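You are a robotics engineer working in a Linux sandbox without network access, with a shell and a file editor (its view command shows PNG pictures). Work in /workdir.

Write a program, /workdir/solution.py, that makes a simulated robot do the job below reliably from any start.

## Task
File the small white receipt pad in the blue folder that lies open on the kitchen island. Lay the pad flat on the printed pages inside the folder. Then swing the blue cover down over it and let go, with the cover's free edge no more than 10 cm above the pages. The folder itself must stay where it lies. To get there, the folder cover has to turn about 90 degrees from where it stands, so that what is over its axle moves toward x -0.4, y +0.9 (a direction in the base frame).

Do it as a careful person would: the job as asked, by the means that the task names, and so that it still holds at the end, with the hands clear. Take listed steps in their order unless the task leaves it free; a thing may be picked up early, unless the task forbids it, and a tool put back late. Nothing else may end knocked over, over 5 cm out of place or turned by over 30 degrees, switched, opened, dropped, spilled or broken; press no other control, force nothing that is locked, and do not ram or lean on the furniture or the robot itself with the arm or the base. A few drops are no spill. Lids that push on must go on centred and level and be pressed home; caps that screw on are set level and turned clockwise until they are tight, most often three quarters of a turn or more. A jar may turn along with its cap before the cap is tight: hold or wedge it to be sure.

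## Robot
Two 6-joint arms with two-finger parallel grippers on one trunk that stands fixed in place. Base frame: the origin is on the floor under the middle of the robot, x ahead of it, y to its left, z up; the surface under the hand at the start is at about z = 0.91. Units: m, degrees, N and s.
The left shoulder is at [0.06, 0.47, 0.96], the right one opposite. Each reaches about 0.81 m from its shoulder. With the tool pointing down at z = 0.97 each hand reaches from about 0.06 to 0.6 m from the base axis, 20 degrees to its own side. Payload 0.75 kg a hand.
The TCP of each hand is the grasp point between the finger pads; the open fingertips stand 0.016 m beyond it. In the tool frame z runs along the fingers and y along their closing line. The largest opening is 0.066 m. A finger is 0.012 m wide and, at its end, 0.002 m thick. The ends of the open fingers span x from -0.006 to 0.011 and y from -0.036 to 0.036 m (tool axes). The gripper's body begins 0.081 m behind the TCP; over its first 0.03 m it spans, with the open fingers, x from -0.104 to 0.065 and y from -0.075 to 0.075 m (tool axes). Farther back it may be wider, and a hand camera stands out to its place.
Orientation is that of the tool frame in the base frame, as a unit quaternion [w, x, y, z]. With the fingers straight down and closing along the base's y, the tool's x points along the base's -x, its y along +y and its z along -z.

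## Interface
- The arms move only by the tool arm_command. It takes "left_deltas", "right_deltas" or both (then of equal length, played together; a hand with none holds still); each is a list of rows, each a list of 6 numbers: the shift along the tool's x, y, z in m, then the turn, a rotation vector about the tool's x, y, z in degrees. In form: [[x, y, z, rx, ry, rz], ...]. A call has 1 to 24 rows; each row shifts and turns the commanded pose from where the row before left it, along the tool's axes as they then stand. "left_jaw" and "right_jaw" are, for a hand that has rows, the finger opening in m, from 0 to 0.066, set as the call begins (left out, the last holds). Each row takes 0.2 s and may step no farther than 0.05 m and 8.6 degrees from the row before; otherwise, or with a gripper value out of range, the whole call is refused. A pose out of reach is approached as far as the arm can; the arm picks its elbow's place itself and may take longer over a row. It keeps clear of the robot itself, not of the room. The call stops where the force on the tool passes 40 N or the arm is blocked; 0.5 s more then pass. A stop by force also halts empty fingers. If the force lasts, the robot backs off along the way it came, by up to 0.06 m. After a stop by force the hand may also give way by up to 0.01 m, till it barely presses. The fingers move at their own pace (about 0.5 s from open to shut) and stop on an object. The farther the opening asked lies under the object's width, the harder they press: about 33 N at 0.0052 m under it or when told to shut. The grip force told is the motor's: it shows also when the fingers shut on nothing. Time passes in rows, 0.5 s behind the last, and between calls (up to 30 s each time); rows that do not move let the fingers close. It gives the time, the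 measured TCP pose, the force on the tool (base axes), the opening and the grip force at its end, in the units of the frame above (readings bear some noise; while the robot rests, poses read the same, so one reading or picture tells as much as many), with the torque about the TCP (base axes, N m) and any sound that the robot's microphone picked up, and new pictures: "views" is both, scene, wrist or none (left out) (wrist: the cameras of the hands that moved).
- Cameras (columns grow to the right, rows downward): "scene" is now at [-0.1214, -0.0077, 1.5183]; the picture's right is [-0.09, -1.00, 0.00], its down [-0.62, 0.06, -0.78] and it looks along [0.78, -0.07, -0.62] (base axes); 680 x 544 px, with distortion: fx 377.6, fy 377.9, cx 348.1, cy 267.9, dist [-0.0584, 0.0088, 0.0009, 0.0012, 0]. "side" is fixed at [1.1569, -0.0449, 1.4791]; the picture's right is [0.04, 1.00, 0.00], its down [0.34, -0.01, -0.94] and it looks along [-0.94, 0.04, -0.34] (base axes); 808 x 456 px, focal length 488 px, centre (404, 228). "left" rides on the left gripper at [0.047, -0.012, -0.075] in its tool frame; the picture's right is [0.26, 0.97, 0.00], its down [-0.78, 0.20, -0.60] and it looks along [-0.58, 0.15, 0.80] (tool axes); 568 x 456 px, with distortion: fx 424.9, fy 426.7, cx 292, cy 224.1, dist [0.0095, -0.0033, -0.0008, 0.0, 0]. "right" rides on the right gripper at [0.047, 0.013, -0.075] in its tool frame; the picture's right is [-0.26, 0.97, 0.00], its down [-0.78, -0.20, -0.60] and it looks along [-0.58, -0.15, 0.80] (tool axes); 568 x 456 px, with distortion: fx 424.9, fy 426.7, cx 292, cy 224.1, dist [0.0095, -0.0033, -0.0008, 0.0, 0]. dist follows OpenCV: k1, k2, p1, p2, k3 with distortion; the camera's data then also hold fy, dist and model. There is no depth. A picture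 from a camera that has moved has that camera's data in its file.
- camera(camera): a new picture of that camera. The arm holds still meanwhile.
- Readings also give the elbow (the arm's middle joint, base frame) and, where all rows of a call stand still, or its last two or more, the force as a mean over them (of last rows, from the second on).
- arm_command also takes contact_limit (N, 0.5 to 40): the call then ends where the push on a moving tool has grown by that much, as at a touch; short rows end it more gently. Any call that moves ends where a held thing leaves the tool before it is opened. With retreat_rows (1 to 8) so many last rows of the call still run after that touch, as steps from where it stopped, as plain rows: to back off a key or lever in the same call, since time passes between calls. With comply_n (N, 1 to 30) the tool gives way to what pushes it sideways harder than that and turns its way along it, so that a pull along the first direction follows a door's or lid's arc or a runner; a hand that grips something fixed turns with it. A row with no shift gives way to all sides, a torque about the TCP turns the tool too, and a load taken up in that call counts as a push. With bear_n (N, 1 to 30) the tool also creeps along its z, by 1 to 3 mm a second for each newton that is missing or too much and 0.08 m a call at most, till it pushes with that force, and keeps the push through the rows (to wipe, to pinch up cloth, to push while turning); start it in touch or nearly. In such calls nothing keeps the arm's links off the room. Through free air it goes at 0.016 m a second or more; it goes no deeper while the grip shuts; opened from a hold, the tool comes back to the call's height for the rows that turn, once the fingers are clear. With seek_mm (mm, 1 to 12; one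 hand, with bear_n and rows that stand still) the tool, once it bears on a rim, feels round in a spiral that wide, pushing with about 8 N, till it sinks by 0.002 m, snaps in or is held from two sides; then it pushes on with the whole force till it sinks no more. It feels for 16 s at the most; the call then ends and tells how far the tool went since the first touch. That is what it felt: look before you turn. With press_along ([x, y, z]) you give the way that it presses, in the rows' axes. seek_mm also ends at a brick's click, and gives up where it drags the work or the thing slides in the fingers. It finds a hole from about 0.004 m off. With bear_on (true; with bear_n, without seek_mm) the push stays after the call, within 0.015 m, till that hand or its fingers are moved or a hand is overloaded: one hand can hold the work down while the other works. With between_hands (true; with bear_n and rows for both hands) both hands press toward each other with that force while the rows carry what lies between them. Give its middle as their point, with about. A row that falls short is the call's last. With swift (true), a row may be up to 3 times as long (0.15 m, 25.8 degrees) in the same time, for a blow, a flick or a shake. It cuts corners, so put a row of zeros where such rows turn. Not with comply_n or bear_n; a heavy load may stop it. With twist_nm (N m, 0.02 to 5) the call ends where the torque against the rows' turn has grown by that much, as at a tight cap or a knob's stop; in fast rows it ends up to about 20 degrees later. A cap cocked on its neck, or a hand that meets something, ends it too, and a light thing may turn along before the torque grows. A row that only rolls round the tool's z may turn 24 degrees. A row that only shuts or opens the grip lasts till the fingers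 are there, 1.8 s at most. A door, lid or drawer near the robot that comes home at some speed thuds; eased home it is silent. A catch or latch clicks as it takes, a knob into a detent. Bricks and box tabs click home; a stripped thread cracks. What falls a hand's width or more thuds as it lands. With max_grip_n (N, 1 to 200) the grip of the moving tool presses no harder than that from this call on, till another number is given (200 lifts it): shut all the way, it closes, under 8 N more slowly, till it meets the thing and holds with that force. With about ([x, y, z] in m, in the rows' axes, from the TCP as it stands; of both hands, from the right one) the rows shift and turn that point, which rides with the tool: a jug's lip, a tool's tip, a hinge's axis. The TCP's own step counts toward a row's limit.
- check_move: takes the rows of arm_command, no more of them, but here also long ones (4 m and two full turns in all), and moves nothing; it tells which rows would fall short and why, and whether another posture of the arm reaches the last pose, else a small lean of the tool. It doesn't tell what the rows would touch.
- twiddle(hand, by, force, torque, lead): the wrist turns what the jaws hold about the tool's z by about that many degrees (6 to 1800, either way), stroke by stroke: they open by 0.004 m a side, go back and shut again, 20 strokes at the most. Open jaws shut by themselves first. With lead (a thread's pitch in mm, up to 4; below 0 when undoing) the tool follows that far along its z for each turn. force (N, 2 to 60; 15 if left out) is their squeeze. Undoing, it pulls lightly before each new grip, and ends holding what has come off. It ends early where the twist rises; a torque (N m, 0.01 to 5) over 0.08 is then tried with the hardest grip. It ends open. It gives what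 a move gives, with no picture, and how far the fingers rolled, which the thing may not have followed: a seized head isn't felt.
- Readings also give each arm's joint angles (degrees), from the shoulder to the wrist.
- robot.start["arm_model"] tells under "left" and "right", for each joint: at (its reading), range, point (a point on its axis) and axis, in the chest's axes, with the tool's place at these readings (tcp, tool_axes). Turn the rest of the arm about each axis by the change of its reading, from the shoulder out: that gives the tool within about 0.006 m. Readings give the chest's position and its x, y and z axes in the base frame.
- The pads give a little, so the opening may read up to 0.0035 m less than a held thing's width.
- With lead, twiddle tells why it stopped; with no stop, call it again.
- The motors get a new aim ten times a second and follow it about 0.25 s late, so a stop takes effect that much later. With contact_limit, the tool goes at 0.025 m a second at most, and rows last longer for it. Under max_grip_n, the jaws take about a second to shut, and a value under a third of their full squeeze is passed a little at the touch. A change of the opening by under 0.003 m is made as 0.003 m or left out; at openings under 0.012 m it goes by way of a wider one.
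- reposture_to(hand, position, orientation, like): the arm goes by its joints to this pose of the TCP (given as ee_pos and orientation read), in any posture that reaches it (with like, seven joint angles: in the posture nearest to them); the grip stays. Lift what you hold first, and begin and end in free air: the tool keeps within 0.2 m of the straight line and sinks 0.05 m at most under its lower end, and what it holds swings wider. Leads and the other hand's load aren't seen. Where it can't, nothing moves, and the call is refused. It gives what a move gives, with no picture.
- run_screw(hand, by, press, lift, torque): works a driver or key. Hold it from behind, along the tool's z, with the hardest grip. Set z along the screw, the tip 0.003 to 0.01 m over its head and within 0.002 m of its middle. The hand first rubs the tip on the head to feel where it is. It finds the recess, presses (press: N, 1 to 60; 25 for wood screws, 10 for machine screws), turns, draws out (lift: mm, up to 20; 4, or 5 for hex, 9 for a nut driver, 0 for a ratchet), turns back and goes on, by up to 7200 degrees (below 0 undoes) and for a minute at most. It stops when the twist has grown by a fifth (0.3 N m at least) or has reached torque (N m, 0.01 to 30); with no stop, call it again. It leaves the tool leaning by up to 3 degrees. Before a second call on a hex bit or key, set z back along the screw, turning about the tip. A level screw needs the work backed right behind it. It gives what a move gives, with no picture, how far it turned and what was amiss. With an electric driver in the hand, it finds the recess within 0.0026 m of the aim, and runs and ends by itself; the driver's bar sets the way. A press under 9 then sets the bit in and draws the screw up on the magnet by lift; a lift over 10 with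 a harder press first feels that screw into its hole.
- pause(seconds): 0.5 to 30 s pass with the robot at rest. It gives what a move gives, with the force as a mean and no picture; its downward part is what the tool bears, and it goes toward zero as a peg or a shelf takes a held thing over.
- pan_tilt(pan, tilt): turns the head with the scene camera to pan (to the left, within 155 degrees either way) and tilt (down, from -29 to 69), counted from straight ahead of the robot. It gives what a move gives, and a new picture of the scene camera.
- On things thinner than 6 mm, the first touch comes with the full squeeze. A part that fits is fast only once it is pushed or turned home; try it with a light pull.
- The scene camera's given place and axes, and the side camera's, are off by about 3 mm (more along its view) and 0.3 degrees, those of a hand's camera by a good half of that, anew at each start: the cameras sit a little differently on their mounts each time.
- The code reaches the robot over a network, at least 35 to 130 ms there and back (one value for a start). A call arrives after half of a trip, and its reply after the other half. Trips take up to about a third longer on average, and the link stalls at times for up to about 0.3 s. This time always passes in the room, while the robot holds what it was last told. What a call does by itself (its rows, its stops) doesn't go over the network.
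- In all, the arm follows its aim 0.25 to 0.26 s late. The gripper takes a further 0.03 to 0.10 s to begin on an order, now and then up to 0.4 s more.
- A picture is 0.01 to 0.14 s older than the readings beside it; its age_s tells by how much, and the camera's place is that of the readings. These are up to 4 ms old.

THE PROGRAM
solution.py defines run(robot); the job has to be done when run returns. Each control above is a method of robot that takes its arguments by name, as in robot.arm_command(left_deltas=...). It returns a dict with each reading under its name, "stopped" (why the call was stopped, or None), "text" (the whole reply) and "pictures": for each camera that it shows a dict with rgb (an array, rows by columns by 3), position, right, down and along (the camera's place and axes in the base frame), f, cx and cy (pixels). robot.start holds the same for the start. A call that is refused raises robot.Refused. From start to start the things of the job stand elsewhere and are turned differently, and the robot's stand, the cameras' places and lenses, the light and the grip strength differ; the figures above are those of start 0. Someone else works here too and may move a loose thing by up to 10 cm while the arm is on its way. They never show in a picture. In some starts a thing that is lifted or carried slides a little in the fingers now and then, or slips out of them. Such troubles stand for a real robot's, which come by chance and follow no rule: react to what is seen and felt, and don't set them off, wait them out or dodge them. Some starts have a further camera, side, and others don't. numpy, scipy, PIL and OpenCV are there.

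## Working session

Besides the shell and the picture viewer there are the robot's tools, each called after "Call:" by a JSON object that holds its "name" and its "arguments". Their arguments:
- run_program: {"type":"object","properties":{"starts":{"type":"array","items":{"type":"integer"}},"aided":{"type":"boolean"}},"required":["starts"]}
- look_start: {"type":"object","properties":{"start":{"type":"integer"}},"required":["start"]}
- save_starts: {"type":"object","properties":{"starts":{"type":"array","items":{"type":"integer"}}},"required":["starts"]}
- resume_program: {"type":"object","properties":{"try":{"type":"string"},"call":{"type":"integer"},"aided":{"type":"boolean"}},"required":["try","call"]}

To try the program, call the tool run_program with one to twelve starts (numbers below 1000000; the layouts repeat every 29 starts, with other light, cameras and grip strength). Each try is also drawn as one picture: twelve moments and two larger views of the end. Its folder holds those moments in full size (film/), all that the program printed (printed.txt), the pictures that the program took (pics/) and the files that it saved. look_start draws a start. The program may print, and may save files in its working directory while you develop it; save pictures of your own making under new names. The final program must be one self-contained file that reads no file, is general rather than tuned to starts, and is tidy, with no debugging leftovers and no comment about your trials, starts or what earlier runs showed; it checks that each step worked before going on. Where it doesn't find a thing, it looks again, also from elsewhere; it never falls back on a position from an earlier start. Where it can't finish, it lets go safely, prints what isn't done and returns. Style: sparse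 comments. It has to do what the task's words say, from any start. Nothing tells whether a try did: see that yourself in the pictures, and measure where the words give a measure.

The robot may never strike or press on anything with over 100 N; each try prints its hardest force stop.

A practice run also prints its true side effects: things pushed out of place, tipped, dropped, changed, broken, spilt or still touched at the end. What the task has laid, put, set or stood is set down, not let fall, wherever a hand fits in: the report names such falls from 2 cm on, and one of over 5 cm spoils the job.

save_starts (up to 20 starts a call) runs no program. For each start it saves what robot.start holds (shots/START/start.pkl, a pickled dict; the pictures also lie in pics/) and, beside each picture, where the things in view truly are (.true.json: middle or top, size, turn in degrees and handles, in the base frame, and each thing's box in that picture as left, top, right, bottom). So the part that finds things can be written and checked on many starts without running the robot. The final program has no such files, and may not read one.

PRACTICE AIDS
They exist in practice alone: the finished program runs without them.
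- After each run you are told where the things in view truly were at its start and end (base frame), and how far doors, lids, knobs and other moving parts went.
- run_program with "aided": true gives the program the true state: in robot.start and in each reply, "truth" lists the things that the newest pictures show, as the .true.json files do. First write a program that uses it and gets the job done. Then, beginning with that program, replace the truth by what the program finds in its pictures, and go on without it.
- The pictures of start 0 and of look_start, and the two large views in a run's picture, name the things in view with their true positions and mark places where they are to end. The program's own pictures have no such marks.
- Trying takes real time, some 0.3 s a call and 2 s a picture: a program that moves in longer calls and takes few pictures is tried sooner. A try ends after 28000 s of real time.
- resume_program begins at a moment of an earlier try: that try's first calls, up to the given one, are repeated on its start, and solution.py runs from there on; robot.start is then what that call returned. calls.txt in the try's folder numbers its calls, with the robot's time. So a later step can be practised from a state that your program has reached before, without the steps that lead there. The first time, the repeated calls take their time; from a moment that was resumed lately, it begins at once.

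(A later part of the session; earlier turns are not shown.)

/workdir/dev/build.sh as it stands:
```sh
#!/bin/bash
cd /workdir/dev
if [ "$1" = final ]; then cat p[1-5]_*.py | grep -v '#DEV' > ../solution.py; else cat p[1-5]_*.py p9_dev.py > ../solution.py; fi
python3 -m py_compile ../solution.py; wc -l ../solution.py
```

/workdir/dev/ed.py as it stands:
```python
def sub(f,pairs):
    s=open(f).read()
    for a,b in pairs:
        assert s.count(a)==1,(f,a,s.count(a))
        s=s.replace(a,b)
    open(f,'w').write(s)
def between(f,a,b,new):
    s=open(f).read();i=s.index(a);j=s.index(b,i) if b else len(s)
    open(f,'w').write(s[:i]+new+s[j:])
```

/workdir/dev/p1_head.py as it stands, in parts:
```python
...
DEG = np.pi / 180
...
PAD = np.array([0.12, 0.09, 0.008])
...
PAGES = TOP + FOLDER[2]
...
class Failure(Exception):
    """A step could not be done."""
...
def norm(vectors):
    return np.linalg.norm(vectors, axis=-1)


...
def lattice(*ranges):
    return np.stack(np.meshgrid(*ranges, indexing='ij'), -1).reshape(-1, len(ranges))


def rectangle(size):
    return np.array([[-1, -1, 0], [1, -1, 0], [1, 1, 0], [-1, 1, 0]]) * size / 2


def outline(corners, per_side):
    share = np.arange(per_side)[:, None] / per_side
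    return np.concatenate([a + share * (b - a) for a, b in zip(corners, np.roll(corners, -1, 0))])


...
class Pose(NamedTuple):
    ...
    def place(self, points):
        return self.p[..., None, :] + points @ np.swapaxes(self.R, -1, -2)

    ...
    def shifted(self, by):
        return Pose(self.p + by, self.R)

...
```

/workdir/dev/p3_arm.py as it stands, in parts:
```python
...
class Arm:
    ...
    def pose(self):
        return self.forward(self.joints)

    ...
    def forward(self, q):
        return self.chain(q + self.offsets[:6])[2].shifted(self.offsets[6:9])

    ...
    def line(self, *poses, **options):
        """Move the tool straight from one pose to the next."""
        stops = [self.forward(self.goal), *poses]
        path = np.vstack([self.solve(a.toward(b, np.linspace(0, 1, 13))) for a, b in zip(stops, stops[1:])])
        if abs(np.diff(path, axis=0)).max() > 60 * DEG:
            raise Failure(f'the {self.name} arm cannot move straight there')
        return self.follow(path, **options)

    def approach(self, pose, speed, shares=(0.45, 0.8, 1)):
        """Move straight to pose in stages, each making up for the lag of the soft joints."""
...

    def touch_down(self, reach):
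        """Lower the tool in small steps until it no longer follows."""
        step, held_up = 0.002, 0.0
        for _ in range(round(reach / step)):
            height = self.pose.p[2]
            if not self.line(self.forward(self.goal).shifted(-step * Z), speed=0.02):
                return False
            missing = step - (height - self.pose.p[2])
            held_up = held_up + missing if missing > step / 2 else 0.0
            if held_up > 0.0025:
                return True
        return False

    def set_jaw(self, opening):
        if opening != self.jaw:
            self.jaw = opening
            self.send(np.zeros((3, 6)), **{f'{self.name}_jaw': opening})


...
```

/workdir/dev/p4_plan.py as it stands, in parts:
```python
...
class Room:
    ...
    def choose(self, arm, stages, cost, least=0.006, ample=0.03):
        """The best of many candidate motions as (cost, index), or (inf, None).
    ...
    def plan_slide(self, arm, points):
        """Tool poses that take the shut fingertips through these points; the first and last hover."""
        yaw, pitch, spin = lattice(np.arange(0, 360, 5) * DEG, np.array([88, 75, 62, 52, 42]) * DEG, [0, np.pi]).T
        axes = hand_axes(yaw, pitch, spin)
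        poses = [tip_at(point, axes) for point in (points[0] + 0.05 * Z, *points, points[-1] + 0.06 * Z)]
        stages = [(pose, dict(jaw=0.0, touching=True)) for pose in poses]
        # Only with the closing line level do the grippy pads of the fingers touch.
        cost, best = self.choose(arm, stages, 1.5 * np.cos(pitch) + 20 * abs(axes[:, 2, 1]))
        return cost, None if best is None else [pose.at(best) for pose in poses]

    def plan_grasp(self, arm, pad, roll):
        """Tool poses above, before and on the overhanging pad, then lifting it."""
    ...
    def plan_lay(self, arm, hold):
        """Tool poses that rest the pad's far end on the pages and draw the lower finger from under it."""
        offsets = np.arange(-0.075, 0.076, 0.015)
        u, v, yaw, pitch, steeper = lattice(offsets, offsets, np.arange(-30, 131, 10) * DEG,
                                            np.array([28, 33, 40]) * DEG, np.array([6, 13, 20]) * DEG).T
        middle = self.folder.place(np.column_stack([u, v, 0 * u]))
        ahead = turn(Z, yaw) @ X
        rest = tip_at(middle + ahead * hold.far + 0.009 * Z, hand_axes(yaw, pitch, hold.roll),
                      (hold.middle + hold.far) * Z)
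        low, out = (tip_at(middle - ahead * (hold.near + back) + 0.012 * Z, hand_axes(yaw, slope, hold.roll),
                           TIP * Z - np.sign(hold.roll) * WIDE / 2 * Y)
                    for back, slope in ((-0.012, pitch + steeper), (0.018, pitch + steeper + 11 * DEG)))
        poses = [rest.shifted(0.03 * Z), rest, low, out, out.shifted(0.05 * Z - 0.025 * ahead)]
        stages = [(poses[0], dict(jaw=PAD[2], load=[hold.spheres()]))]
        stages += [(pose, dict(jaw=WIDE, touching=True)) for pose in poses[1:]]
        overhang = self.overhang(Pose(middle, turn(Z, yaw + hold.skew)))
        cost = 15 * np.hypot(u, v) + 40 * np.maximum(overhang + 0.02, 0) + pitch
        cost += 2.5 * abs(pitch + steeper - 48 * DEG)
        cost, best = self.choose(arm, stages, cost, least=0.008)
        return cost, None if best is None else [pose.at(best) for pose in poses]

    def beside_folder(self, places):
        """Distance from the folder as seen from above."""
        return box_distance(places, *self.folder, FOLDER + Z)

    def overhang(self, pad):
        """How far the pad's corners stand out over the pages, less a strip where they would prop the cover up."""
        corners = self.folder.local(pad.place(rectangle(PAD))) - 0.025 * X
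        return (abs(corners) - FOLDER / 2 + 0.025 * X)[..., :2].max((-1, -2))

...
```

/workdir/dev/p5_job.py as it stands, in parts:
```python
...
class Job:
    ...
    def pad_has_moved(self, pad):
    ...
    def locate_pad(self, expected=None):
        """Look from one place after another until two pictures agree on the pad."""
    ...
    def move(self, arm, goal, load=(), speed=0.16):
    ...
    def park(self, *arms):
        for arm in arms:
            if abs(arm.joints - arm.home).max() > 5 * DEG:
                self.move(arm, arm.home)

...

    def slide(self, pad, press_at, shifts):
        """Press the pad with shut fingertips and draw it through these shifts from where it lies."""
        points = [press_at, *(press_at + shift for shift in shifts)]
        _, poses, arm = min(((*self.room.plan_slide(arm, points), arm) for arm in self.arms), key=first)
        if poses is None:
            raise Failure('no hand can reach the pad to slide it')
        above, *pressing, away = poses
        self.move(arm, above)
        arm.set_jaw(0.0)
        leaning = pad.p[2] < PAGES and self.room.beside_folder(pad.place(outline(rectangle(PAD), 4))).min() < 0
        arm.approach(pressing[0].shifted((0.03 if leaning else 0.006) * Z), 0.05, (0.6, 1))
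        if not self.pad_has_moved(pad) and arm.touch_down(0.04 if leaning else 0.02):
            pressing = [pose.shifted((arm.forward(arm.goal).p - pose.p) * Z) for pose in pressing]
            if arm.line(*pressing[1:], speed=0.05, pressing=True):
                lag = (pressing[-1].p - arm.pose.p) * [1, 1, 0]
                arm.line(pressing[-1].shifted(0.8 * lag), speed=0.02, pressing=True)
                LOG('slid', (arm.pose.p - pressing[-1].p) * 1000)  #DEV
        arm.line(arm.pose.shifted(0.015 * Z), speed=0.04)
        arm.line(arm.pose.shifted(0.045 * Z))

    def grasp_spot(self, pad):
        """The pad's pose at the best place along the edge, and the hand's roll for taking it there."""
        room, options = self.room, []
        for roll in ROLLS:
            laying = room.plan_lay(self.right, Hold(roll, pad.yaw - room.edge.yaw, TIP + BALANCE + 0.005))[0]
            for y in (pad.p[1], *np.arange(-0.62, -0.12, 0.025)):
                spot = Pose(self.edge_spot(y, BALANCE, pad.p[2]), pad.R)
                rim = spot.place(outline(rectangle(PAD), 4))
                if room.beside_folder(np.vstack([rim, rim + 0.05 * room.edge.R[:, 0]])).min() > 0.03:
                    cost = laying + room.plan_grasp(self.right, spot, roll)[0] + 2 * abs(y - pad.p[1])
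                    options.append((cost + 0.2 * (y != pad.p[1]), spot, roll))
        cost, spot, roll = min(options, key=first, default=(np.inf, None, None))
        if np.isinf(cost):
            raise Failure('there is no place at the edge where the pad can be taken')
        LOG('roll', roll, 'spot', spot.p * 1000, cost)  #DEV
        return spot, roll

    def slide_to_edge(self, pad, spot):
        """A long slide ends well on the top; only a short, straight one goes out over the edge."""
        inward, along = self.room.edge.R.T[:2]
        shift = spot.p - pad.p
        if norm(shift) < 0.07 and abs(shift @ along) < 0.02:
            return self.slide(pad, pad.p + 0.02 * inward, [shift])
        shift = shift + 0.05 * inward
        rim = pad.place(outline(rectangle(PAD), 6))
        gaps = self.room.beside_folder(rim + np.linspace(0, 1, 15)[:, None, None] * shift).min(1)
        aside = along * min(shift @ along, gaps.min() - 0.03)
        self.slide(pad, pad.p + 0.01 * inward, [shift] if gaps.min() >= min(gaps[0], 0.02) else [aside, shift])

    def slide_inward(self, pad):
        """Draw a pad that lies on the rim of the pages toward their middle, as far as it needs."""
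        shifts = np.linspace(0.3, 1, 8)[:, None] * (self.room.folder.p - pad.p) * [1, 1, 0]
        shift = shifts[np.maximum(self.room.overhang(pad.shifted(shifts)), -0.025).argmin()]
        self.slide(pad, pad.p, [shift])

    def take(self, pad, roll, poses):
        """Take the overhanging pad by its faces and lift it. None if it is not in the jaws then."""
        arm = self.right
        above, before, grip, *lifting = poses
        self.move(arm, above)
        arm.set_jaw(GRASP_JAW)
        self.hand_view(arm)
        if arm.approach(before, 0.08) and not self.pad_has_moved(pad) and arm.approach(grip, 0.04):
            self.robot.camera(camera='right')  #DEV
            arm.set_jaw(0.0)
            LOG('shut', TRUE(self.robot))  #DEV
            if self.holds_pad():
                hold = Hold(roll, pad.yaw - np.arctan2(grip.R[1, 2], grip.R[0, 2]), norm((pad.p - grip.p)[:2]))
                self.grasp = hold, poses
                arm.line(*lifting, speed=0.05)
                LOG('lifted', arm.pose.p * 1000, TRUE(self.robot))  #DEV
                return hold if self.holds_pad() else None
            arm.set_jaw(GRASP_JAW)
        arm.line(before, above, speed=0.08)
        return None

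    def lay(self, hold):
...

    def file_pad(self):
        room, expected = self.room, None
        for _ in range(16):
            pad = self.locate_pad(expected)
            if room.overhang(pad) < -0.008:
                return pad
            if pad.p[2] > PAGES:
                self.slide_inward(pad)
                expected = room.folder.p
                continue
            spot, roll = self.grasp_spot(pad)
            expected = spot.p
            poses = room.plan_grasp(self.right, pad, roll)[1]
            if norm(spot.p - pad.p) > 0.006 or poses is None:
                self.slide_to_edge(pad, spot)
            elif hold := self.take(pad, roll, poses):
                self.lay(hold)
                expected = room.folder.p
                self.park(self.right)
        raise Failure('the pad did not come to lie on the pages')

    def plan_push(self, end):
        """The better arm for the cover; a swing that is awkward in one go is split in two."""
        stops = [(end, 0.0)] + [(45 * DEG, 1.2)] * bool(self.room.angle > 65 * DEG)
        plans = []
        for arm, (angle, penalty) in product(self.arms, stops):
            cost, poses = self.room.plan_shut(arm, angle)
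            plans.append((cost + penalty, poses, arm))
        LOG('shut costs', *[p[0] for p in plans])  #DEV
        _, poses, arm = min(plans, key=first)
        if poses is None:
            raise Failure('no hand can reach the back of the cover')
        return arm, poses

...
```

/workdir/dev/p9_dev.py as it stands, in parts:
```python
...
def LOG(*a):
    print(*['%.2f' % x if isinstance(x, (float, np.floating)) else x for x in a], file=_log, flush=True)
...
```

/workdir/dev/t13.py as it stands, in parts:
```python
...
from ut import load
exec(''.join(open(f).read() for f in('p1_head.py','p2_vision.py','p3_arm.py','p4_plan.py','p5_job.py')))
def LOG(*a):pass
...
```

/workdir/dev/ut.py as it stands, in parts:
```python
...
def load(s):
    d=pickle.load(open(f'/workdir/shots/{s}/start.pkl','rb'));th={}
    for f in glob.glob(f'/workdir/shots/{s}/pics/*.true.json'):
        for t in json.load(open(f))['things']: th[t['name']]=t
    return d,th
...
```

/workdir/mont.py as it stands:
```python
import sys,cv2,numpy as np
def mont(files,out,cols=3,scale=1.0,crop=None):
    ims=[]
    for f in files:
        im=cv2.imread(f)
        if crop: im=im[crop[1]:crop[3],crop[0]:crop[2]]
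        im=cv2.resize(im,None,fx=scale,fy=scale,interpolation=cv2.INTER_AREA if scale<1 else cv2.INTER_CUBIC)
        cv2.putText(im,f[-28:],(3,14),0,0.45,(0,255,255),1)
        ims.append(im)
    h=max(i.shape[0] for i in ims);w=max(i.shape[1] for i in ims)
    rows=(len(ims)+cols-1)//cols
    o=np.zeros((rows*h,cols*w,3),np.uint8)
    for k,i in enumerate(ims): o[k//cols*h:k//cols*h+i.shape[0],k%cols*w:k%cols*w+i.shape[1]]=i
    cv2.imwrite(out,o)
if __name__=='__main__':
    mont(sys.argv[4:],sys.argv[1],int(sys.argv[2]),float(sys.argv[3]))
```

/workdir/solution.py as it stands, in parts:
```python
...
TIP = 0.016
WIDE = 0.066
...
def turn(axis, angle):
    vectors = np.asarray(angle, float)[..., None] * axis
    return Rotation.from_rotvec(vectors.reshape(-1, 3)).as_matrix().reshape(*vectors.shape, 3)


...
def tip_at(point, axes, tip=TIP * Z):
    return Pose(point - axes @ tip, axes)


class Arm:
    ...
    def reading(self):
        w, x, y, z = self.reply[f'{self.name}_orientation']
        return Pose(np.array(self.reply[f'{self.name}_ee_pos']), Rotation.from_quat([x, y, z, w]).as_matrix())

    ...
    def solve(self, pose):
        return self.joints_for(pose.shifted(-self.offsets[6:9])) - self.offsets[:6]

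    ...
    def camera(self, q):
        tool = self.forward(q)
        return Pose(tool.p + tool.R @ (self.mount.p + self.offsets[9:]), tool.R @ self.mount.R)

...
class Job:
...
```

```bash
cd /workdir/dev; python3 - <<'E'
from ed import *
sub('p4_plan.py',[
("        # Only with the closing line level do the grippy pads of the fingers touch.\n        cost, best = self.choose(arm, stages, 1.5 * np.cos(pitch) + 20 * abs(axes[:, 2, 1]))\n","        cost, best = self.choose(arm, stages, 3 * np.cos(pitch))\n"),
("lattice(np.arange(0, 360, 5) * DEG, np.array([88, 75, 62, 52, 42]) * DEG, [0, np.pi]).T","lattice(np.arange(0, 360, 10) * DEG, np.array([88, 75, 62, 55]) * DEG,\n                                   np.arange(0, 360, 30) * DEG).T"),
("(points[0] + 0.05 * Z, *points, points[-1] + 0.06 * Z)","(points[0] + 0.04 * Z, *points, points[-1] + 0.04 * Z)"),
("ahead * hold.far + 0.009 * Z","ahead * (hold.far + 0.008) + 0.009 * Z"),
("[rest.shifted(0.03 * Z), rest","[rest.shifted(0.03 * Z - 0.015 * ahead), rest"),
])
sub('p3_arm.py',[('''        """Lower the tool in small steps until it no longer follows."""
        step, held_up = 0.002, 0.0
        for _ in range(round(reach / step)):''','''        """Lower the tool in small steps until it no longer follows, and so presses; a long arm is softer."""
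        step, held_up = 0.002, 0.0
        enough = 0.0025 * max(1, norm((self.pose.p - self.shoulder)[:2]) / 0.42) ** 2
        for _ in range(round(depth / step)):'''),("def touch_down(self, reach)","def touch_down(self, depth)"),("held_up > 0.0025:","held_up > enough:")])
between('p5_job.py',"    def slide(self, pad","    def grasp_spot",'''    def slide(self, pad, press_at, shifts):
        """Press the pad with shut fingertips and draw it through these shifts. False if no hand reaches it."""
        leaning = pad.p[2] < PAGES and self.room.beside_folder(pad.place(outline(rectangle(PAD), 4))).min() < 0
        press_at = press_at + 0.02 * leaning * Z
        points = [press_at, *(press_at + shift for shift in shifts)]
        _, poses, arm = min(((*self.room.plan_slide(arm, points), arm) for arm in self.arms), key=first)
        if poses is None:
            return False
        above, touch, *stops, _ = poses
        self.move(arm, above)
        arm.set_jaw(0.0)
        arm.approach(touch.shifted(0.008 * Z), 0.05, (0.6, 1))
        if not self.pad_has_moved(pad) and arm.touch_down(0.024 + 0.02 * leaning):
            stops = [pose.shifted((arm.forward(arm.goal).p - pose.p) * Z) for pose in stops]
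            if arm.line(*stops, speed=0.05, pressing=True):
                lag = (stops[-1].p - arm.pose.p) * [1, 1, 0]
                arm.line(stops[-1].shifted(0.8 * lag), speed=0.02, pressing=True)
                LOG('slid', (arm.pose.p - stops[-1].p) * 1000)  #DEV
        arm.line(arm.pose.shifted(0.015 * Z), speed=0.04)
        arm.line(arm.pose.shifted(0.035 * Z))
        return True

''')
between('p5_job.py',"    def slide_inward","    def take(self",'''    def slide_inward(self, pad):
        """Draw a pad that lies on the rim of the pages toward their middle. Where it lies then."""
        for _ in range(3):
            if self.room.overhang(pad) < -0.005:
                break
            shifts = np.linspace(0.3, 1, 8)[:, None] * (self.room.folder.p - pad.p) * [1, 1, 0]
            shift = shifts[np.maximum(self.room.overhang(pad.shifted(shifts)), -0.025).argmin()]
            if not self.slide(pad, pad.p + 0.03 * shift / norm(shift), [shift]):
                break
            pad = self.locate_pad(pad.p + shift)
        if self.room.overhang(pad) > 0.02:
            raise Failure('the pad lies too far out on the pages')
        return pad

''')
between('p5_job.py',"    def file_pad","    def plan_push",'''    def file_pad(self):
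        room, expected = self.room, None
        for _ in range(16):
            pad = self.locate_pad(expected)
            if pad.p[2] > PAGES:
                return self.slide_inward(pad)
            spot, roll = self.grasp_spot(pad)
            expected = spot.p
            poses = room.plan_grasp(self.right, pad, roll)[1]
            if norm(spot.p - pad.p) > 0.006 or poses is None:
                if not self.slide_to_edge(pad, spot):
                    raise Failure('no hand can reach the pad')
            elif hold := self.take(pad, roll, poses):
                self.lay(hold)
                expected = room.folder.p
                self.park(self.right)
        raise Failure('the pad did not come to lie on the pages')

''')
E
./build.sh
```

```text
1212 ../solution.py
```

Call:
{"name": "run_program", "arguments": {"starts": [36,24,18,11,0,22], "aided": true}}

```text
start 36: the program ran to its end; ended at 169 s after 96 calls; force stops 0; side effects: receipt pad doesn't lie flat; picture: runs/015_start36/film.png
truly, at the start (base frame, m): receipt pad middle [0.549, -0.232, 0.914], turned -126.0 degrees; blue folder middle [0.589, 0.176, 0.923], turned 2.0 degrees; folder cover middle [0.405, 0.17, 1.092], turned to 100.0 degrees (shut 0.0, open 170.0)
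truly, at the end (base frame, m): receipt pad middle [0.55, 0.046, 0.934], turned -64.0 degrees; blue folder middle [0.589, 0.176, 0.923], turned 2.0 degrees; folder cover middle [0.405, 0.17, 1.092], turned to 100.0 degrees (shut 0.0, open 170.0)
truly, parts that move: folder cover turns from 0 (shut) to 170 (open) degrees: 100 at the start, 100 to 100 on the way, 100 at the end; island tool top drawer slides from 0 (shut) to 368 (open) mm: 0 at the start, 0 to 0 on the way, 0 at the end; island pill drawer slides from 0 (shut) to 368 (open) mm: 0 at the start, 0 to 0 on the way, 0 at the end; Sunday lid turns from 0 (shut) to 125 (open) degrees: -0 at the start, -0 to -0 on the way, -0 at the end; Saturday lid turns from 0 (shut) to 125 (open) degrees: -0 at the start, -0 to -0 on the way, -0 at the end; Friday lid turns from 0 (shut) to 125 (open) degrees: -0 at the start, -0 to -0 on the way, -0 at the end; Thursday lid turns from 0 (shut) to 125 (open) degrees: -0 at the start, -0 to -0 on the way, -0 at the end; Wednesday lid turns from 0 (shut) to 125 (open) degrees: -0 at the start, -0 to -0 on the way, -0 at the end
Not done: lay the pad on the pages and shut the cover (the pad lies too far out on the pages).

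start 24: the program ran to its end; ended at 39 s after 22 calls; force stops 0; side effects: none; picture: runs/015_start24/film.png
truly, at the start (base frame, m): receipt pad middle [0.525, -0.236, 0.914], turned -25.0 degrees; blue folder middle [0.515, 0.071, 0.923], turned 1.0 degrees; folder cover middle [0.331, 0.068, 1.092], turned to 100.0 degrees (shut 0.0, open 170.0)
truly, at the end (base frame, m): receipt pad middle [0.503, -0.163, 0.914], turned -25.0 degrees; blue folder middle [0.515, 0.071, 0.923], turned 1.0 degrees; folder cover middle [0.331, 0.068, 1.092], turned to 100.0 degrees (shut 0.0, open 170.0)
truly, parts that move: folder cover turns from 0 (shut) to 170 (open) degrees: 100 at the start, 100 to 100 on the way, 100 at the end; island tool top drawer slides from 0 (shut) to 368 (open) mm: 0 at the start, 0 to 0 on the way, 0 at the end; island pill drawer slides from 0 (shut) to 368 (open) mm: 0 at the start, 0 to 0 on the way, 0 at the end; Sunday lid turns from 0 (shut) to 125 (open) degrees: -0 at the start, -0 to -0 on the way, -0 at the end; Saturday lid turns from 0 (shut) to 125 (open) degrees: -0 at the start, -0 to -0 on the way, -0 at the end
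Not done: lay the pad on the pages and shut the cover (no hand can reach the pad).

start 18: the program ran to its end; ended at 53 s after 29 calls; force stops 0; side effects: none; picture: runs/015_start18/film.png
truly, at the start (base frame, m): receipt pad middle [0.326, -0.206, 0.914], turned -23.0 degrees; blue folder middle [0.342, 0.119, 0.923], turned -172.0 degrees; folder cover middle [0.524, 0.145, 1.092], turned to 100.0 degrees (shut 0.0, open 170.0); Monday lid middle [0.561, 0.358, 0.934], turned to -0.0 degrees (shut 0.0, open 125.0); Tuesday lid middle [0.561, 0.332, 0.934], turned to -0.0 degrees (shut 0.0, open 125.0); Wednesday lid middle [0.561, 0.306, 0.934], turned to -0.0 degrees (shut 0.0, open 125.0); chestnut middle [0.568, -0.323, 0.924], turned -90.0 degrees; dish cloth middle [0.603, 0.498, 0.913], its own corners [[0.514, 0.591, 0.913], [0.509, 0.414, 0.913], [0.686, 0.407, 0.913], [0.692, 0.584, 0.913]], 100% lying open; Thursday lid middle [0.561, 0.28, 0.934], turned to -0.0 degrees (shut 0.0, open 125.0); hickory nut middle [0.567, -0.278, 0.924], turned -90.0 degrees; weekly pill box middle [0.562, 0.28, 0.921], turned -90.0 degrees; blood orange half middle [0.57, 0.677, 0.939], turned -90.0 degrees; nut dish middle [0.59, -0.3, 0.922], turned -90.0 degrees; island preserves drawer middle [0.418, 0.392, 0.771], slid to 0.0 (shut 0.0, open 0.368); walnut middle [0.613, -0.322, 0.929], turned -90.0 degrees; island tool top drawer middle [0.418, -0.578, 0.771], slid to 0.0 (shut 0.0, open 0.368)
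truly, at the end (base frame, m): receipt pad middle [0.288, -0.207, 0.914], turned -23.0 degrees; blue folder middle [0.342, 0.119, 0.923], turned -172.0 degrees; folder cover middle [0.524, 0.145, 1.092], turned to 100.0 degrees (shut 0.0, open 170.0); Monday lid middle [0.561, 0.358, 0.934], turned to -0.0 degrees (shut 0.0, open 125.0); Tuesday lid middle [0.561, 0.332, 0.934], turned to -0.0 degrees (shut 0.0, open 125.0); Wednesday lid middle [0.561, 0.306, 0.934], turned to -0.0 degrees (shut 0.0, open 125.0); chestnut middle [0.568, -0.323, 0.924], turned -90.0 degrees; dish cloth middle [0.603, 0.498, 0.913], its own corners [[0.514, 0.591, 0.913], [0.509, 0.414, 0.913], [0.686, 0.407, 0.913], [0.692, 0.584, 0.913]], 100% lying open; Thursday lid middle [0.561, 0.28, 0.934], turned to -0.0 degrees (shut 0.0, open 125.0); hickory nut middle [0.567, -0.278, 0.924], turned -90.0 degrees; weekly pill box middle [0.562, 0.28, 0.921], turned -90.0 degrees; blood orange half middle [0.57, 0.677, 0.939], turned -90.0 degrees; nut dish middle [0.59, -0.3, 0.922], turned -90.0 degrees; island preserves drawer middle [0.418, 0.392, 0.771], slid to 0.0 (shut 0.0, open 0.368); walnut middle [0.613, -0.322, 0.929], turned -90.0 degrees; island tool top drawer middle [0.418, -0.578, 0.771], slid to 0.0 (shut 0.0, open 0.368)
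truly, parts that move: folder cover turns from 0 (shut) to 170 (open) degrees: 100 at the start, 100 to 100 on the way, 100 at the end; Monday lid turns from 0 (shut) to 125 (open) degrees: -0 at the start, -0 to -0 on the way, -0 at the end; Tuesday lid turns from 0 (shut) to 125 (open) degrees: -0 at the start, -0 to -0 on the way, -0 at the end; Wednesday lid turns from 0 (shut) to 125 (open) degrees: -0 at the start, -0 to -0 on the way, -0 at the end; Thursday lid turns from 0 (shut) to 125 (open) degrees: -0 at the start, -0 to -0 on the way, -0 at the end; island preserves drawer slides from 0 (shut) to 368 (open) mm: 0 at the start, 0 to 0 on the way, 0 at the end; island tool top drawer slides from 0 (shut) to 368 (open) mm: 0 at the start, 0 to 0 on the way, 0 at the end; island pill drawer slides from 0 (shut) to 368 (open) mm: 0 at the start, 0 to 0 on the way, 0 at the end
Not done: lay the pad on the pages and shut the cover (no hand can reach the pad).

start 11: the program ran to its end; ended at 58 s after 32 calls; force stops 0; side effects: none; picture: runs/015_start11/film.png
truly, at the start (base frame, m): receipt pad middle [0.586, -0.263, 0.914], turned -98.0 degrees; blue folder middle [0.521, 0.005, 0.923], turned -92.0 degrees; folder cover middle [0.526, 0.189, 1.092], turned to 100.0 degrees (shut 0.0, open 170.0)
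truly, at the end (base frame, m): receipt pad middle [0.487, -0.264, 0.914], turned -97.0 degrees; blue folder middle [0.521, 0.005, 0.923], turned -92.0 degrees; folder cover middle [0.526, 0.189, 1.092], turned to 100.0 degrees (shut 0.0, open 170.0)
truly, parts that move: folder cover turns from 0 (shut) to 170 (open) degrees: 100 at the start, 100 to 100 on the way, 100 at the end; island pill drawer slides from 0 (shut) to 368 (open) mm: 0 at the start, 0 to 0 on the way, 0 at the end; Sunday lid turns from 0 (shut) to 125 (open) degrees: -0 at the start, -0 to -0 on the way, -0 at the end; Saturday lid turns from 0 (shut) to 125 (open) degrees: -0 at the start, -0 to -0 on the way, -0 at the end; Friday lid turns from 0 (shut) to 125 (open) degrees: -0 at the start, -0 to -0 on the way, -0 at the end; Thursday lid turns from 0 (shut) to 125 (open) degrees: -0 at the start, -0 to -0 on the way, -0 at the end
Not done: lay the pad on the pages and shut the cover (no hand can reach the pad).

start 0: the program ran to its end; ended at 80 s after 45 calls; force stops 0; side effects: none; picture: runs/015_start0/film.png
truly, at the start (base frame, m): receipt pad middle [0.296, -0.246, 0.914], turned -110.0 degrees; blue folder middle [0.348, 0.016, 0.923], turned 112.0 degrees; folder cover middle [0.417, -0.154, 1.092], turned to 100.0 degrees (shut 0.0, open 170.0); blood orange half middle [0.57, 0.477, 0.939], turned -90.0 degrees; hickory nut middle [0.567, -0.478, 0.924], turned -90.0 degrees; orange half middle [0.57, 0.563, 0.941], turned -90.0 degrees; chestnut middle [0.568, -0.523, 0.924], turned -90.0 degrees; nut dish middle [0.59, -0.5, 0.922], turned -90.0 degrees; black walnut middle [0.612, -0.477, 0.931], turned -90.0 degrees; walnut middle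 [0.613, -0.522, 0.929], turned -90.0 degrees; maple board middle [0.615, 0.52, 0.917], turned -90.0 degrees; tangelo half middle [0.658, 0.477, 0.944], turned -90.0 degrees; dish cloth middle [0.603, 0.298, 0.913], its own corners [[0.514, 0.391, 0.913], [0.509, 0.214, 0.913], [0.686, 0.207, 0.913], [0.692, 0.384, 0.913]], 100% lying open; tablet middle [0.545, -0.223, 0.917], turned -90.0 degrees; tablet middle [0.57, -0.241, 0.917], turned -90.0 degrees; lemon half middle [0.658, 0.563, 0.944], turned -90.0 degrees
truly, at the end (base frame, m): receipt pad middle [0.285, -0.319, 0.914], turned -111.0 degrees; blue folder middle [0.348, 0.016, 0.923], turned 112.0 degrees; folder cover middle [0.417, -0.154, 1.092], turned to 100.0 degrees (shut 0.0, open 170.0); blood orange half middle [0.57, 0.477, 0.939], turned -90.0 degrees; hickory nut middle [0.567, -0.478, 0.924], turned -90.0 degrees; chestnut middle [0.568, -0.523, 0.924], turned -90.0 degrees; orange half middle [0.57, 0.563, 0.941], turned -90.0 degrees; nut dish middle [0.59, -0.5, 0.922], turned -90.0 degrees; black walnut middle [0.612, -0.477, 0.931], turned -90.0 degrees; walnut middle [0.613, -0.522, 0.929], turned -90.0 degrees; maple board middle [0.615, 0.52, 0.917], turned -90.0 degrees; tangelo half middle [0.658, 0.477, 0.944], turned -90.0 degrees; dish cloth middle [0.603, 0.298, 0.913], its own corners [[0.514, 0.391, 0.913], [0.509, 0.214, 0.913], [0.686, 0.207, 0.913], [0.692, 0.384, 0.913]], 100% lying open; tablet middle [0.545, -0.223, 0.917], turned -90.0 degrees; lemon half middle [0.658, 0.563, 0.944], turned -90.0 degrees; tablet middle [0.57, -0.241, 0.917], turned -90.0 degrees
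truly, parts that move: folder cover turns from 0 (shut) to 170 (open) degrees: 100 at the start, 100 to 100 on the way, 100 at the end; island pill drawer slides from 0 (shut) to 368 (open) mm: 0 at the start, 0 to 0 on the way, 0 at the end; Sunday lid turns from 0 (shut) to 125 (open) degrees: -0 at the start, -0 to -0 on the way, -0 at the end; Saturday lid turns from 0 (shut) to 125 (open) degrees: -0 at the start, -0 to -0 on the way, -0 at the end
Not done: lay the pad on the pages and shut the cover (no hand can reach the pad).

start 22: the program ran to its end; ended at 56 s after 33 calls; force stops 0; side effects: none; picture: runs/015_start22/film.png
truly, at the start (base frame, m): receipt pad middle [0.565, -0.253, 0.914], turned -119.0 degrees; blue folder middle [0.52, 0.077, 0.923], turned -99.0 degrees; folder cover middle [0.547, 0.259, 1.092], turned to 100.0 degrees (shut 0.0, open 170.0)
truly, at the end (base frame, m): receipt pad middle [0.487, -0.257, 0.914], turned -120.0 degrees; blue folder middle [0.52, 0.077, 0.923], turned -99.0 degrees; folder cover middle [0.547, 0.259, 1.092], turned to 100.0 degrees (shut 0.0, open 170.0)
truly, parts that move: folder cover turns from 0 (shut) to 170 (open) degrees: 100 at the start, 100 to 100 on the way, 100 at the end; island tool top drawer slides from 0 (shut) to 368 (open) mm: 0 at the start, 0 to 0 on the way, 0 at the end; island pill drawer slides from 0 (shut) to 368 (open) mm: 0 at the start, 0 to 0 on the way, 0 at the end; Sunday lid turns from 0 (shut) to 125 (open) degrees: -0 at the start, -0 to -0 on the way, -0 at the end; Saturday lid turns from 0 (shut) to 125 (open) degrees: -0 at the start, -0 to -0 on the way, -0 at the end; Friday lid turns from 0 (shut) to 125 (open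) degrees: -0 at the start, -0 to -0 on the way, -0 at the end
Not done: lay the pad on the pages and shut the cover (no hand can reach the pad).
```

```bash
cd /workdir/dev; python3 - <<'E'
from ed import *
sub('p5_job.py',[("        self.slide(pad, pad.p + 0.01 * inward,","        return self.slide(pad, pad.p + 0.01 * inward,")])
E
cd ..; grep -v '^  view' runs/015_start36/log.txt | cut -c1-230 | awk '/^shut TRUE/{f=1} f' | sed -n 1,46p; python3 mont.py /tmp/m.png 3 0.7 $(ls runs/015_start36/pics/*.png | tail -6)
```

```text
shut TRUE [0.487, -0.235, 0.916] yaw -126.0 tilt 2 z [0.91, 0.922]
    . 88.80 r [ 469 -238  981] err [ 0 -1 -3] lag 17 F 12 gap 7.20  
lifted [ 469.6 -238.1  981.7] TRUE [0.525, -0.236, 0.974] yaw -126.0 tilt 7 z [0.961, 0.987]
    . 95.50 r [ 557 -118 1032] err [   4 -190  -11] lag 6 F 19 gap 7.20  
    . 100.90 r [ 550   71 1026] err [ 0 -1 -8] lag 3 F 5 gap 7.20  
carried [ 550.3   71.5 1026.5] TRUE [0.573, 0.113, 0.999] yaw -62.0 tilt 29 z [0.959, 1.039]
    . 102.80 r [ 554   78 1018] err [ 0  0 -5] lag 9 F 31 gap 7.20  
    . 104.20 r [ 555   81 1007] err [-1  0 -6] lag 10 F 29 gap 7.20  
    . 105.40 r [ 559   85 1005] err [ 1  0 -5] lag 9 F 32 gap 7.20  
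rest [ 559.2   85.2 1005.2] TRUE [0.582, 0.126, 0.978] yaw -62.0 tilt 29 z [0.938, 1.017]
    . 106.70 r [ 559   85 1005] err [ 1  0 -5] lag 9 F 10 gap 20.30  
    . 108.10 r [ 559   85 1002] err [ 1  0 -8] lag 11 F 13 gap 35.30  
    . 109.30 r [ 558   86 1006] err [ 0  1 -4] lag 8 F 20 gap 50.40  
    . 110.70 r [ 558   87 1004] err [ 0  2 -6] lag 9 F 12 gap 66.10  
open TRUE [0.58, 0.123, 0.961] yaw -66.0 tilt 16 z [0.936, 0.986]
    . 113.40 r [550  74 987] err [ -1   0 -14] lag 37 F 36 gap 66.10  
    . 114.80 r [548  66 988] err [  0   0 -14] lag 36 F 33 gap 66.10  
    . 116.20 r [542  61 983] err [ -1   0 -15] lag 37 F 34 gap 66.10  
low TRUE [0.569, 0.106, 0.949] yaw -66.0 tilt 7 z [0.936, 0.962]
    . 118.10 r [540  51 992] err [ 1  0 -5] lag 8 F 16 gap 66.10  
    . 120.00 r [531  39 973] err [  1  -1 -14] lag 35 F 30 gap 66.10  
out TRUE [0.556, 0.081, 0.947] yaw -66.0 tilt 5 z [0.936, 0.957]
    . 121.90 r [ 519   21 1021] err [ -1   2 -12] lag 31 F 30 gap 66.10  
    . 126.70 r [ 294 -471 1156] err [ 2  2 -2] lag 6 F 13 gap 66.10  
pad scene 0.37 0.32 [554.3  45.5 918. ] 20.53
TRUE [0.55, 0.046, 0.934] yaw -64.0 tilt 18 z [0.91, 0.958]
    . 132.60 l [ 579  199 1104] err [-1  1  0] lag 4 F 21 gap 66.10  
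no sight
pad hand 0.58 0.43 [556.9  26.  918. ] 24.64
pad scene 0.37 0.32 [554.4  45.5 918. ] 20.50
    . 141.90 r [ 533  -79 1049] err [-1  0 -1] lag 5 F 19 gap 66.10  
sight right [-1.3 -2.5 -4.4] [ 0.4  0.  -0. ]
pad hand 0.59 0.60 [544.   47.2 944. ] 31.86
    . 148.80 r [ 504  -28 1047] err [  7 -29 -56] lag 27 F 27 gap 66.10  
    . 153.00 r [ 494    2 1090] err [  0   1 -11] lag 28 F 24 gap 66.10  
sight right [ 1.5 -1.   2.5] [ 0.4  0.4 -0.1]
pad hand 0.49 0.58 [543.6  44.5 944. ] 24.35
    . 158.10 r [ 450   -1 1071] err [ 1  0 -8] lag 28 F 7 gap 66.10  
sight right [-0.5 -1.  -0.6] [ 0.3 -0.   0.2]
pad hand 0.51 0.55 [541.1  46.5 944. ] 21.06
    . 164.90 l [ 300  468 1156] err [ 0 -1 -1] lag 4 F 12 gap 66.10  
    . 169.30 r [ 296 -472 1156] err [ 2  1 -1] lag 6 F 14 gap 66.10  
```

View /tmp/m.png

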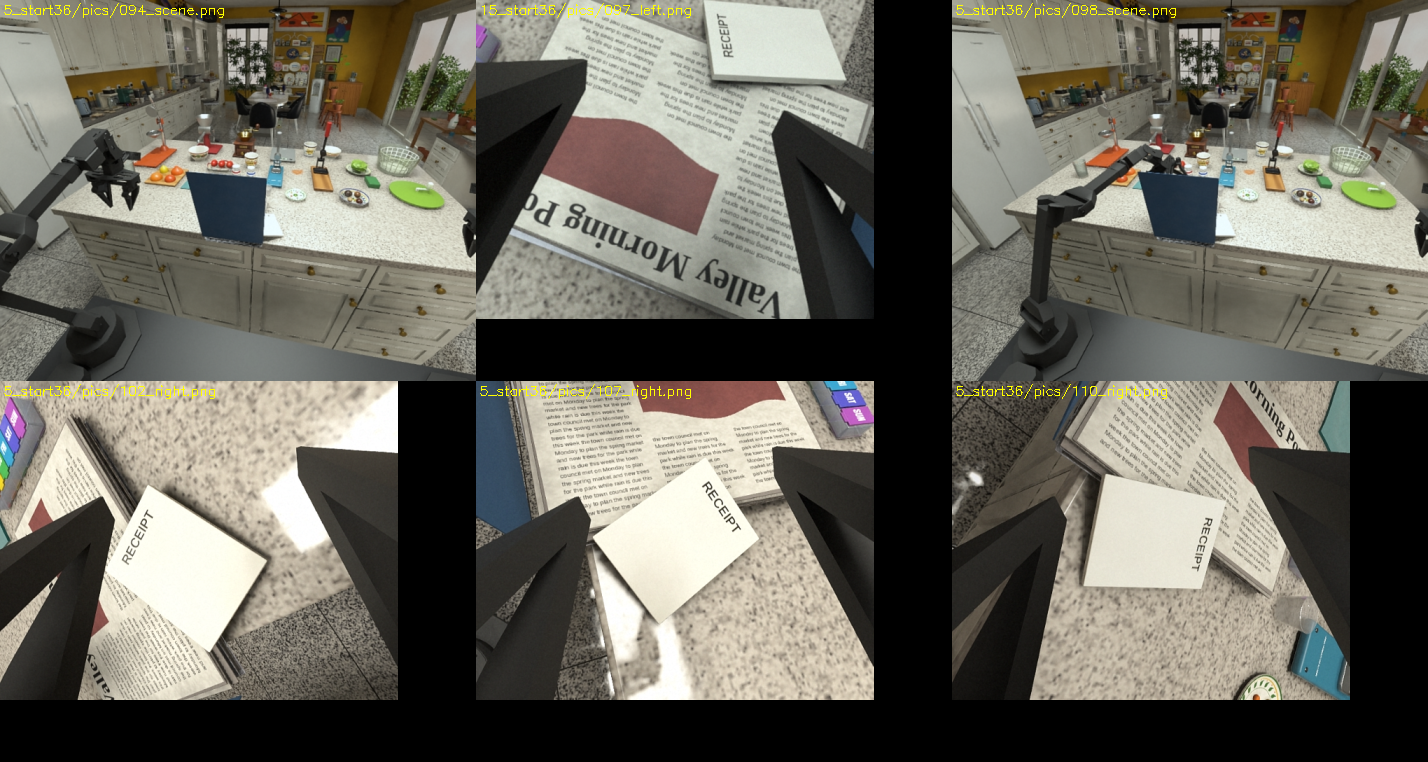

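```bash
cd /workdir/dev; awk '$2>104 && $2<123' ../runs/015_start36/calls.txt | tr '\n' ';' | sed 's/ s arm_command//g'; echo;  awk '$2>139 && $2<155' ../runs/012_start23/calls.txt | tr '\n' ';' | sed 's/ s arm_command//g'
cat > x_base.py <<'E'

def resumed_job(robot, s):
    st = pickle.load(open('/workdir/shots/%d/start.pkl' % s, 'rb'))
    import types
    job = Job(types.SimpleNamespace(start=st)); job.robot = robot
    r = robot.pause(seconds=0.5)
    for a in job.arms:
        a.robot, a.reply = robot, r; a.aim, a.goal = a.reading(), a.joints; a.jaw = WIDE if a.gap > .06 else 0.
    return job
def T(robot, cam='right'):
    for t in robot.camera(camera=cam).get('truth', []):
        if t['name'] == 'receipt pad': return t['centre'], t['yaw'], t['tilt'], t['foot_top_z']
def raw(job, shift, rot=(0, 0, 0), n=1, **k):
    a = job.right; R = a.reading().R
    a.reply = job.robot.arm_command(right_deltas=[[*(R.T @ shift / n), *(R.T @ np.array(rot, float) / n)]] * n, **k)
    print('hand', a.reading().p * 1000, 'pitch %.0f' % (np.arcsin(-a.reading().R[2, 2]) / DEG), a.reply['stopped'], 'pad', T(job.robot))
E
./build.sh; cat x_base.py >> ../solution.py; cat >> ../solution.py <<'E'
def run(robot):
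    job = resumed_job(robot, 36); a = job.right.reading().R[:, 2] * [1, 1, 0]; a /= norm(a)
    raw(job, 0 * a)
    raw(job, -.008 * a, n=3)
    raw(job, -.045 * a)
E
```

```text
62 104.2;63 105.4;64 105.5 s camera;65 106.7;66 108.1;67 109.3;68 110.7;69 110.8 s camera;70 113.4;71 114.8;72 116.2;73 116.3 s camera;74 118.1;75 120.0;76 120.1 s camera;77 121.9;
84 139.8;85 139.8 s camera;86 141.0;87 142.4;88 143.7;89 145.3;90 145.3 s camera;91 147.1;92 148.5;93 150.0;94 150.1 s camera;95 152.6;96 152.7 s camera;97 154.3;1212 ../solution.py
```

Call:
{"name": "resume_program", "arguments": {"try": "015_start36", "call": 72, "aided": true}}

```text
start 36: the program ran to its end; ended at 121 s after 7 calls; force stops 0; side effects: receipt pad is still touched; receipt pad doesn't lie flat; picture: runs/016_start36/film.png
truly, at the start (base frame, m): receipt pad middle [0.549, -0.232, 0.914], turned -126.0 degrees; blue folder middle [0.589, 0.176, 0.923], turned 2.0 degrees; folder cover middle [0.405, 0.17, 1.092], turned to 100.0 degrees (shut 0.0, open 170.0)
truly, at the end (base frame, m): receipt pad middle [0.543, 0.061, 0.952], turned -66.0 degrees; blue folder middle [0.589, 0.176, 0.923], turned 2.0 degrees; folder cover middle [0.405, 0.17, 1.092], turned to 100.0 degrees (shut 0.0, open 170.0); tablet middle [0.795, -0.073, 0.917], turned -90.0 degrees; tablet middle [0.805, -0.044, 0.917], turned -90.0 degrees; dose cup middle [0.81, 0.08, 0.93], turned -90.0 degrees; island pill drawer middle [0.668, -0.142, 0.771], slid to 0.0 (shut 0.0, open 0.368); tablet saucer middle [0.82, -0.065, 0.915], turned -90.0 degrees; Sunday lid middle [0.811, 0.152, 0.934], turned to -0.0 degrees (shut 0.0, open 125.0); tablet middle [0.82, -0.091, 0.917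], turned -90.0 degrees; tablet middle [0.835, -0.044, 0.917], turned -90.0 degrees; Saturday lid middle [0.811, 0.178, 0.934], turned to -0.0 degrees (shut 0.0, open 125.0); tablet middle [0.845, -0.073, 0.917], turned -90.0 degrees; Friday lid middle [0.811, 0.204, 0.934], turned to -0.0 degrees (shut 0.0, open 125.0); Thursday lid middle [0.811, 0.23, 0.934], turned to -0.0 degrees (shut 0.0, open 125.0); weekly pill box middle [0.812, 0.23, 0.921], turned -90.0 degrees
truly, parts that move: folder cover turns from 0 (shut) to 170 (open) degrees: 100 at the start, 100 to 100 on the way, 100 at the end; island tool top drawer slides from 0 (shut) to 368 (open) mm: 0 at the start, 0 to 0 on the way, 0 at the end; island pill drawer slides from 0 (shut) to 368 (open) mm: 0 at the start, 0 to 0 on the way, 0 at the end; Sunday lid turns from 0 (shut) to 125 (open) degrees: -0 at the start, -0 to -0 on the way, -0 at the end; Saturday lid turns from 0 (shut) to 125 (open) degrees: -0 at the start, -0 to -0 on the way, -0 at the end; Friday lid turns from 0 (shut) to 125 (open) degrees: -0 at the start, -0 to -0 on the way, -0 at the end; Thursday lid turns from 0 (shut) to 125 (open) degrees: -0 at the start, -0 to -0 on the way, -0 at the end; Wednesday lid turns from 0 (shut) to 125 (open) degrees: -0 at the start, -0 to -0 on the way, -0 at the end
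hand [550.9  56.8 987.1] pitch 34 None pad ([0.569, 0.106, 0.949], -66.0, 7, [0.936, 0.962])
hand [546.5  49.6 988.6] pitch 34 None pad ([0.565, 0.099, 0.95], -67.0, 8, [0.936, 0.964])
hand [526.1  11.2 992.5] pitch 34 None pad ([0.543, 0.061, 0.952], -66.0, 9, [0.936, 0.967])
```

```bash
cd /workdir; d=$(ls -d runs/* | tail -1); python3 mont.py /tmp/m.png 3 0.8 $(ls $d/pics/*right.png | tail -3)
```

```text
(no output)
```

View /tmp/m.png

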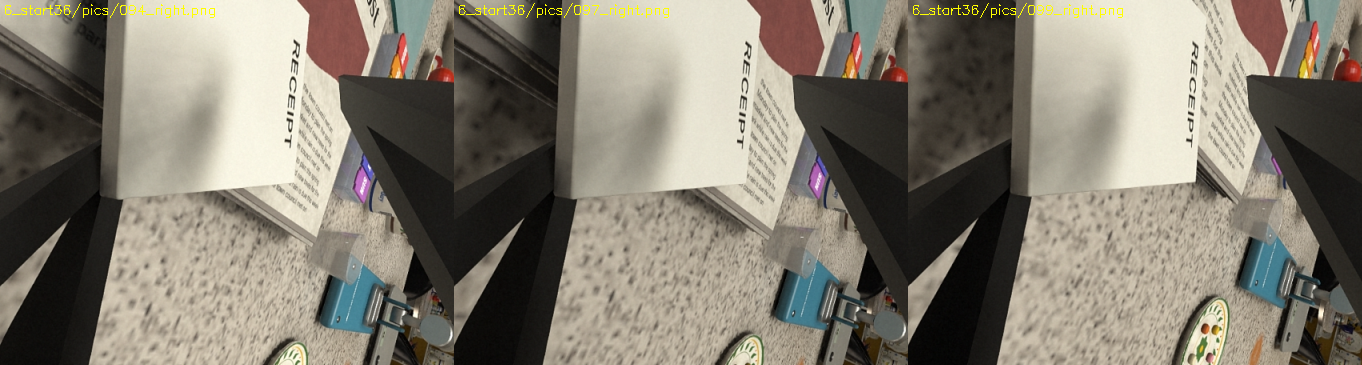

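```bash
cd /workdir/dev; ./build.sh; cat x_base.py >> ../solution.py; cat >> ../solution.py <<'E'
def run(robot):
    job = resumed_job(robot, 36); arm = job.right; P = arm.reading(); a = P.R[:, 2] * [1, 1, 0]; a /= norm(a)
    tip = TIP * Z - np.sign(P.R[2, 1]) * .033 * Y; t = P.p + P.R @ tip; side = np.cross(Z, a)
    for k in range(1, 8):
        Q = tip_at(t - a * .008 * k - .001 * k * Z, turn(side, 5 * k * DEG) @ P.R)
        print('elbow %.0f' % (arm.solve(Q)[2] / DEG), end=' ')
        arm.line(Q, speed=.05); raw(job, 0 * a)
E
```

```text
1212 ../solution.py
```

Call:
{"name": "resume_program", "arguments": {"try": "015_start36", "call": 72, "aided": true}}

```text
start 36: the program ran to its end; ended at 135 s after 22 calls; force stops 0; side effects: receipt pad doesn't lie flat; picture: runs/017_start36/film.png
truly, at the start (base frame, m): receipt pad middle [0.549, -0.232, 0.914], turned -126.0 degrees; blue folder middle [0.589, 0.176, 0.923], turned 2.0 degrees; folder cover middle [0.405, 0.17, 1.092], turned to 100.0 degrees (shut 0.0, open 170.0)
truly, at the end (base frame, m): receipt pad middle [0.551, 0.044, 0.933], turned -73.0 degrees; blue folder middle [0.589, 0.176, 0.923], turned 2.0 degrees; folder cover middle [0.405, 0.17, 1.091], turned to 100.1 degrees (shut 0.0, open 170.0); island pill drawer middle [0.668, -0.142, 0.771], slid to 0.0 (shut 0.0, open 0.368); tablet middle [0.795, -0.073, 0.917], turned -90.0 degrees; tablet middle [0.805, -0.044, 0.917], turned -90.0 degrees; dose cup middle [0.81, 0.08, 0.93], turned -90.0 degrees; tablet saucer middle [0.82, -0.065, 0.915], turned -90.0 degrees; tablet middle [0.82, -0.091, 0.917], turned -90.0 degrees; tablet middle [0.835, -0.044, 0.917], turned -90.0 degrees;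 Sunday lid middle [0.811, 0.152, 0.934], turned to -0.0 degrees (shut 0.0, open 125.0); tablet middle [0.845, -0.073, 0.917], turned -90.0 degrees; Saturday lid middle [0.811, 0.178, 0.934], turned to -0.0 degrees (shut 0.0, open 125.0); Friday lid middle [0.811, 0.204, 0.934], turned to -0.0 degrees (shut 0.0, open 125.0); Thursday lid middle [0.811, 0.23, 0.934], turned to -0.0 degrees (shut 0.0, open 125.0); weekly pill box middle [0.812, 0.23, 0.921], turned -90.0 degrees
truly, parts that move: folder cover turns from 0 (shut) to 170 (open) degrees: 100 at the start, 100 to 100.1 on the way, 100.1 at the end; Sunday lid turns from 0 (shut) to 125 (open) degrees: -0 at the start, -0 to -0 on the way, -0 at the end; Saturday lid turns from 0 (shut) to 125 (open) degrees: -0 at the start, -0 to -0 on the way, -0 at the end; Friday lid turns from 0 (shut) to 125 (open) degrees: -0 at the start, -0 to -0 on the way, -0 at the end; island pill drawer slides from 0 (shut) to 368 (open) mm: 0 at the start, 0 to 0 on the way, 0 at the end; Thursday lid turns from 0 (shut) to 125 (open) degrees: -0 at the start, -0 to -0 on the way, -0 at the end; Wednesday lid turns from 0 (shut) to 125 (open) degrees: -0 at the start, -0 to -0 on the way, -0 at the end; Tuesday lid turns from 0 (shut) to 125 (open) degrees: -0 at the start, -0 to -0 on the way, -0 at the end
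elbow 45 hand [536.9  33.4 983.5] pitch 37 None pad ([0.556, 0.082, 0.948], -67.0, 6, [0.936, 0.96])
elbow 41 hand [535.4  25.8 993.3] pitch 41 None pad ([0.553, 0.073, 0.954], -65.0, 11, [0.936, 0.972])
elbow 36 hand [531.2  21.  992.2] pitch 46 None pad ([0.548, 0.066, 0.955], -64.0, 19, [0.936, 0.973])
elbow 30 hand [527.4  15.4 992.4] pitch 52 None pad ([0.549, 0.064, 0.953], -66.0, 12, [0.936, 0.97])
elbow 22 hand [524.2   9.4 991.9] pitch 57 None pad ([0.551, 0.044, 0.933], -73.0, 19, [0.91, 0.956])
elbow 6 hand [520.8   3.3 990.8] pitch 62 None pad ([0.551, 0.044, 0.933], -73.0, 19, [0.91, 0.956])
elbow 0 hand [511.1  -7.8 993.1] pitch 66 None pad ([0.551, 0.044, 0.933], -73.0, 19, [0.91, 0.956])
```

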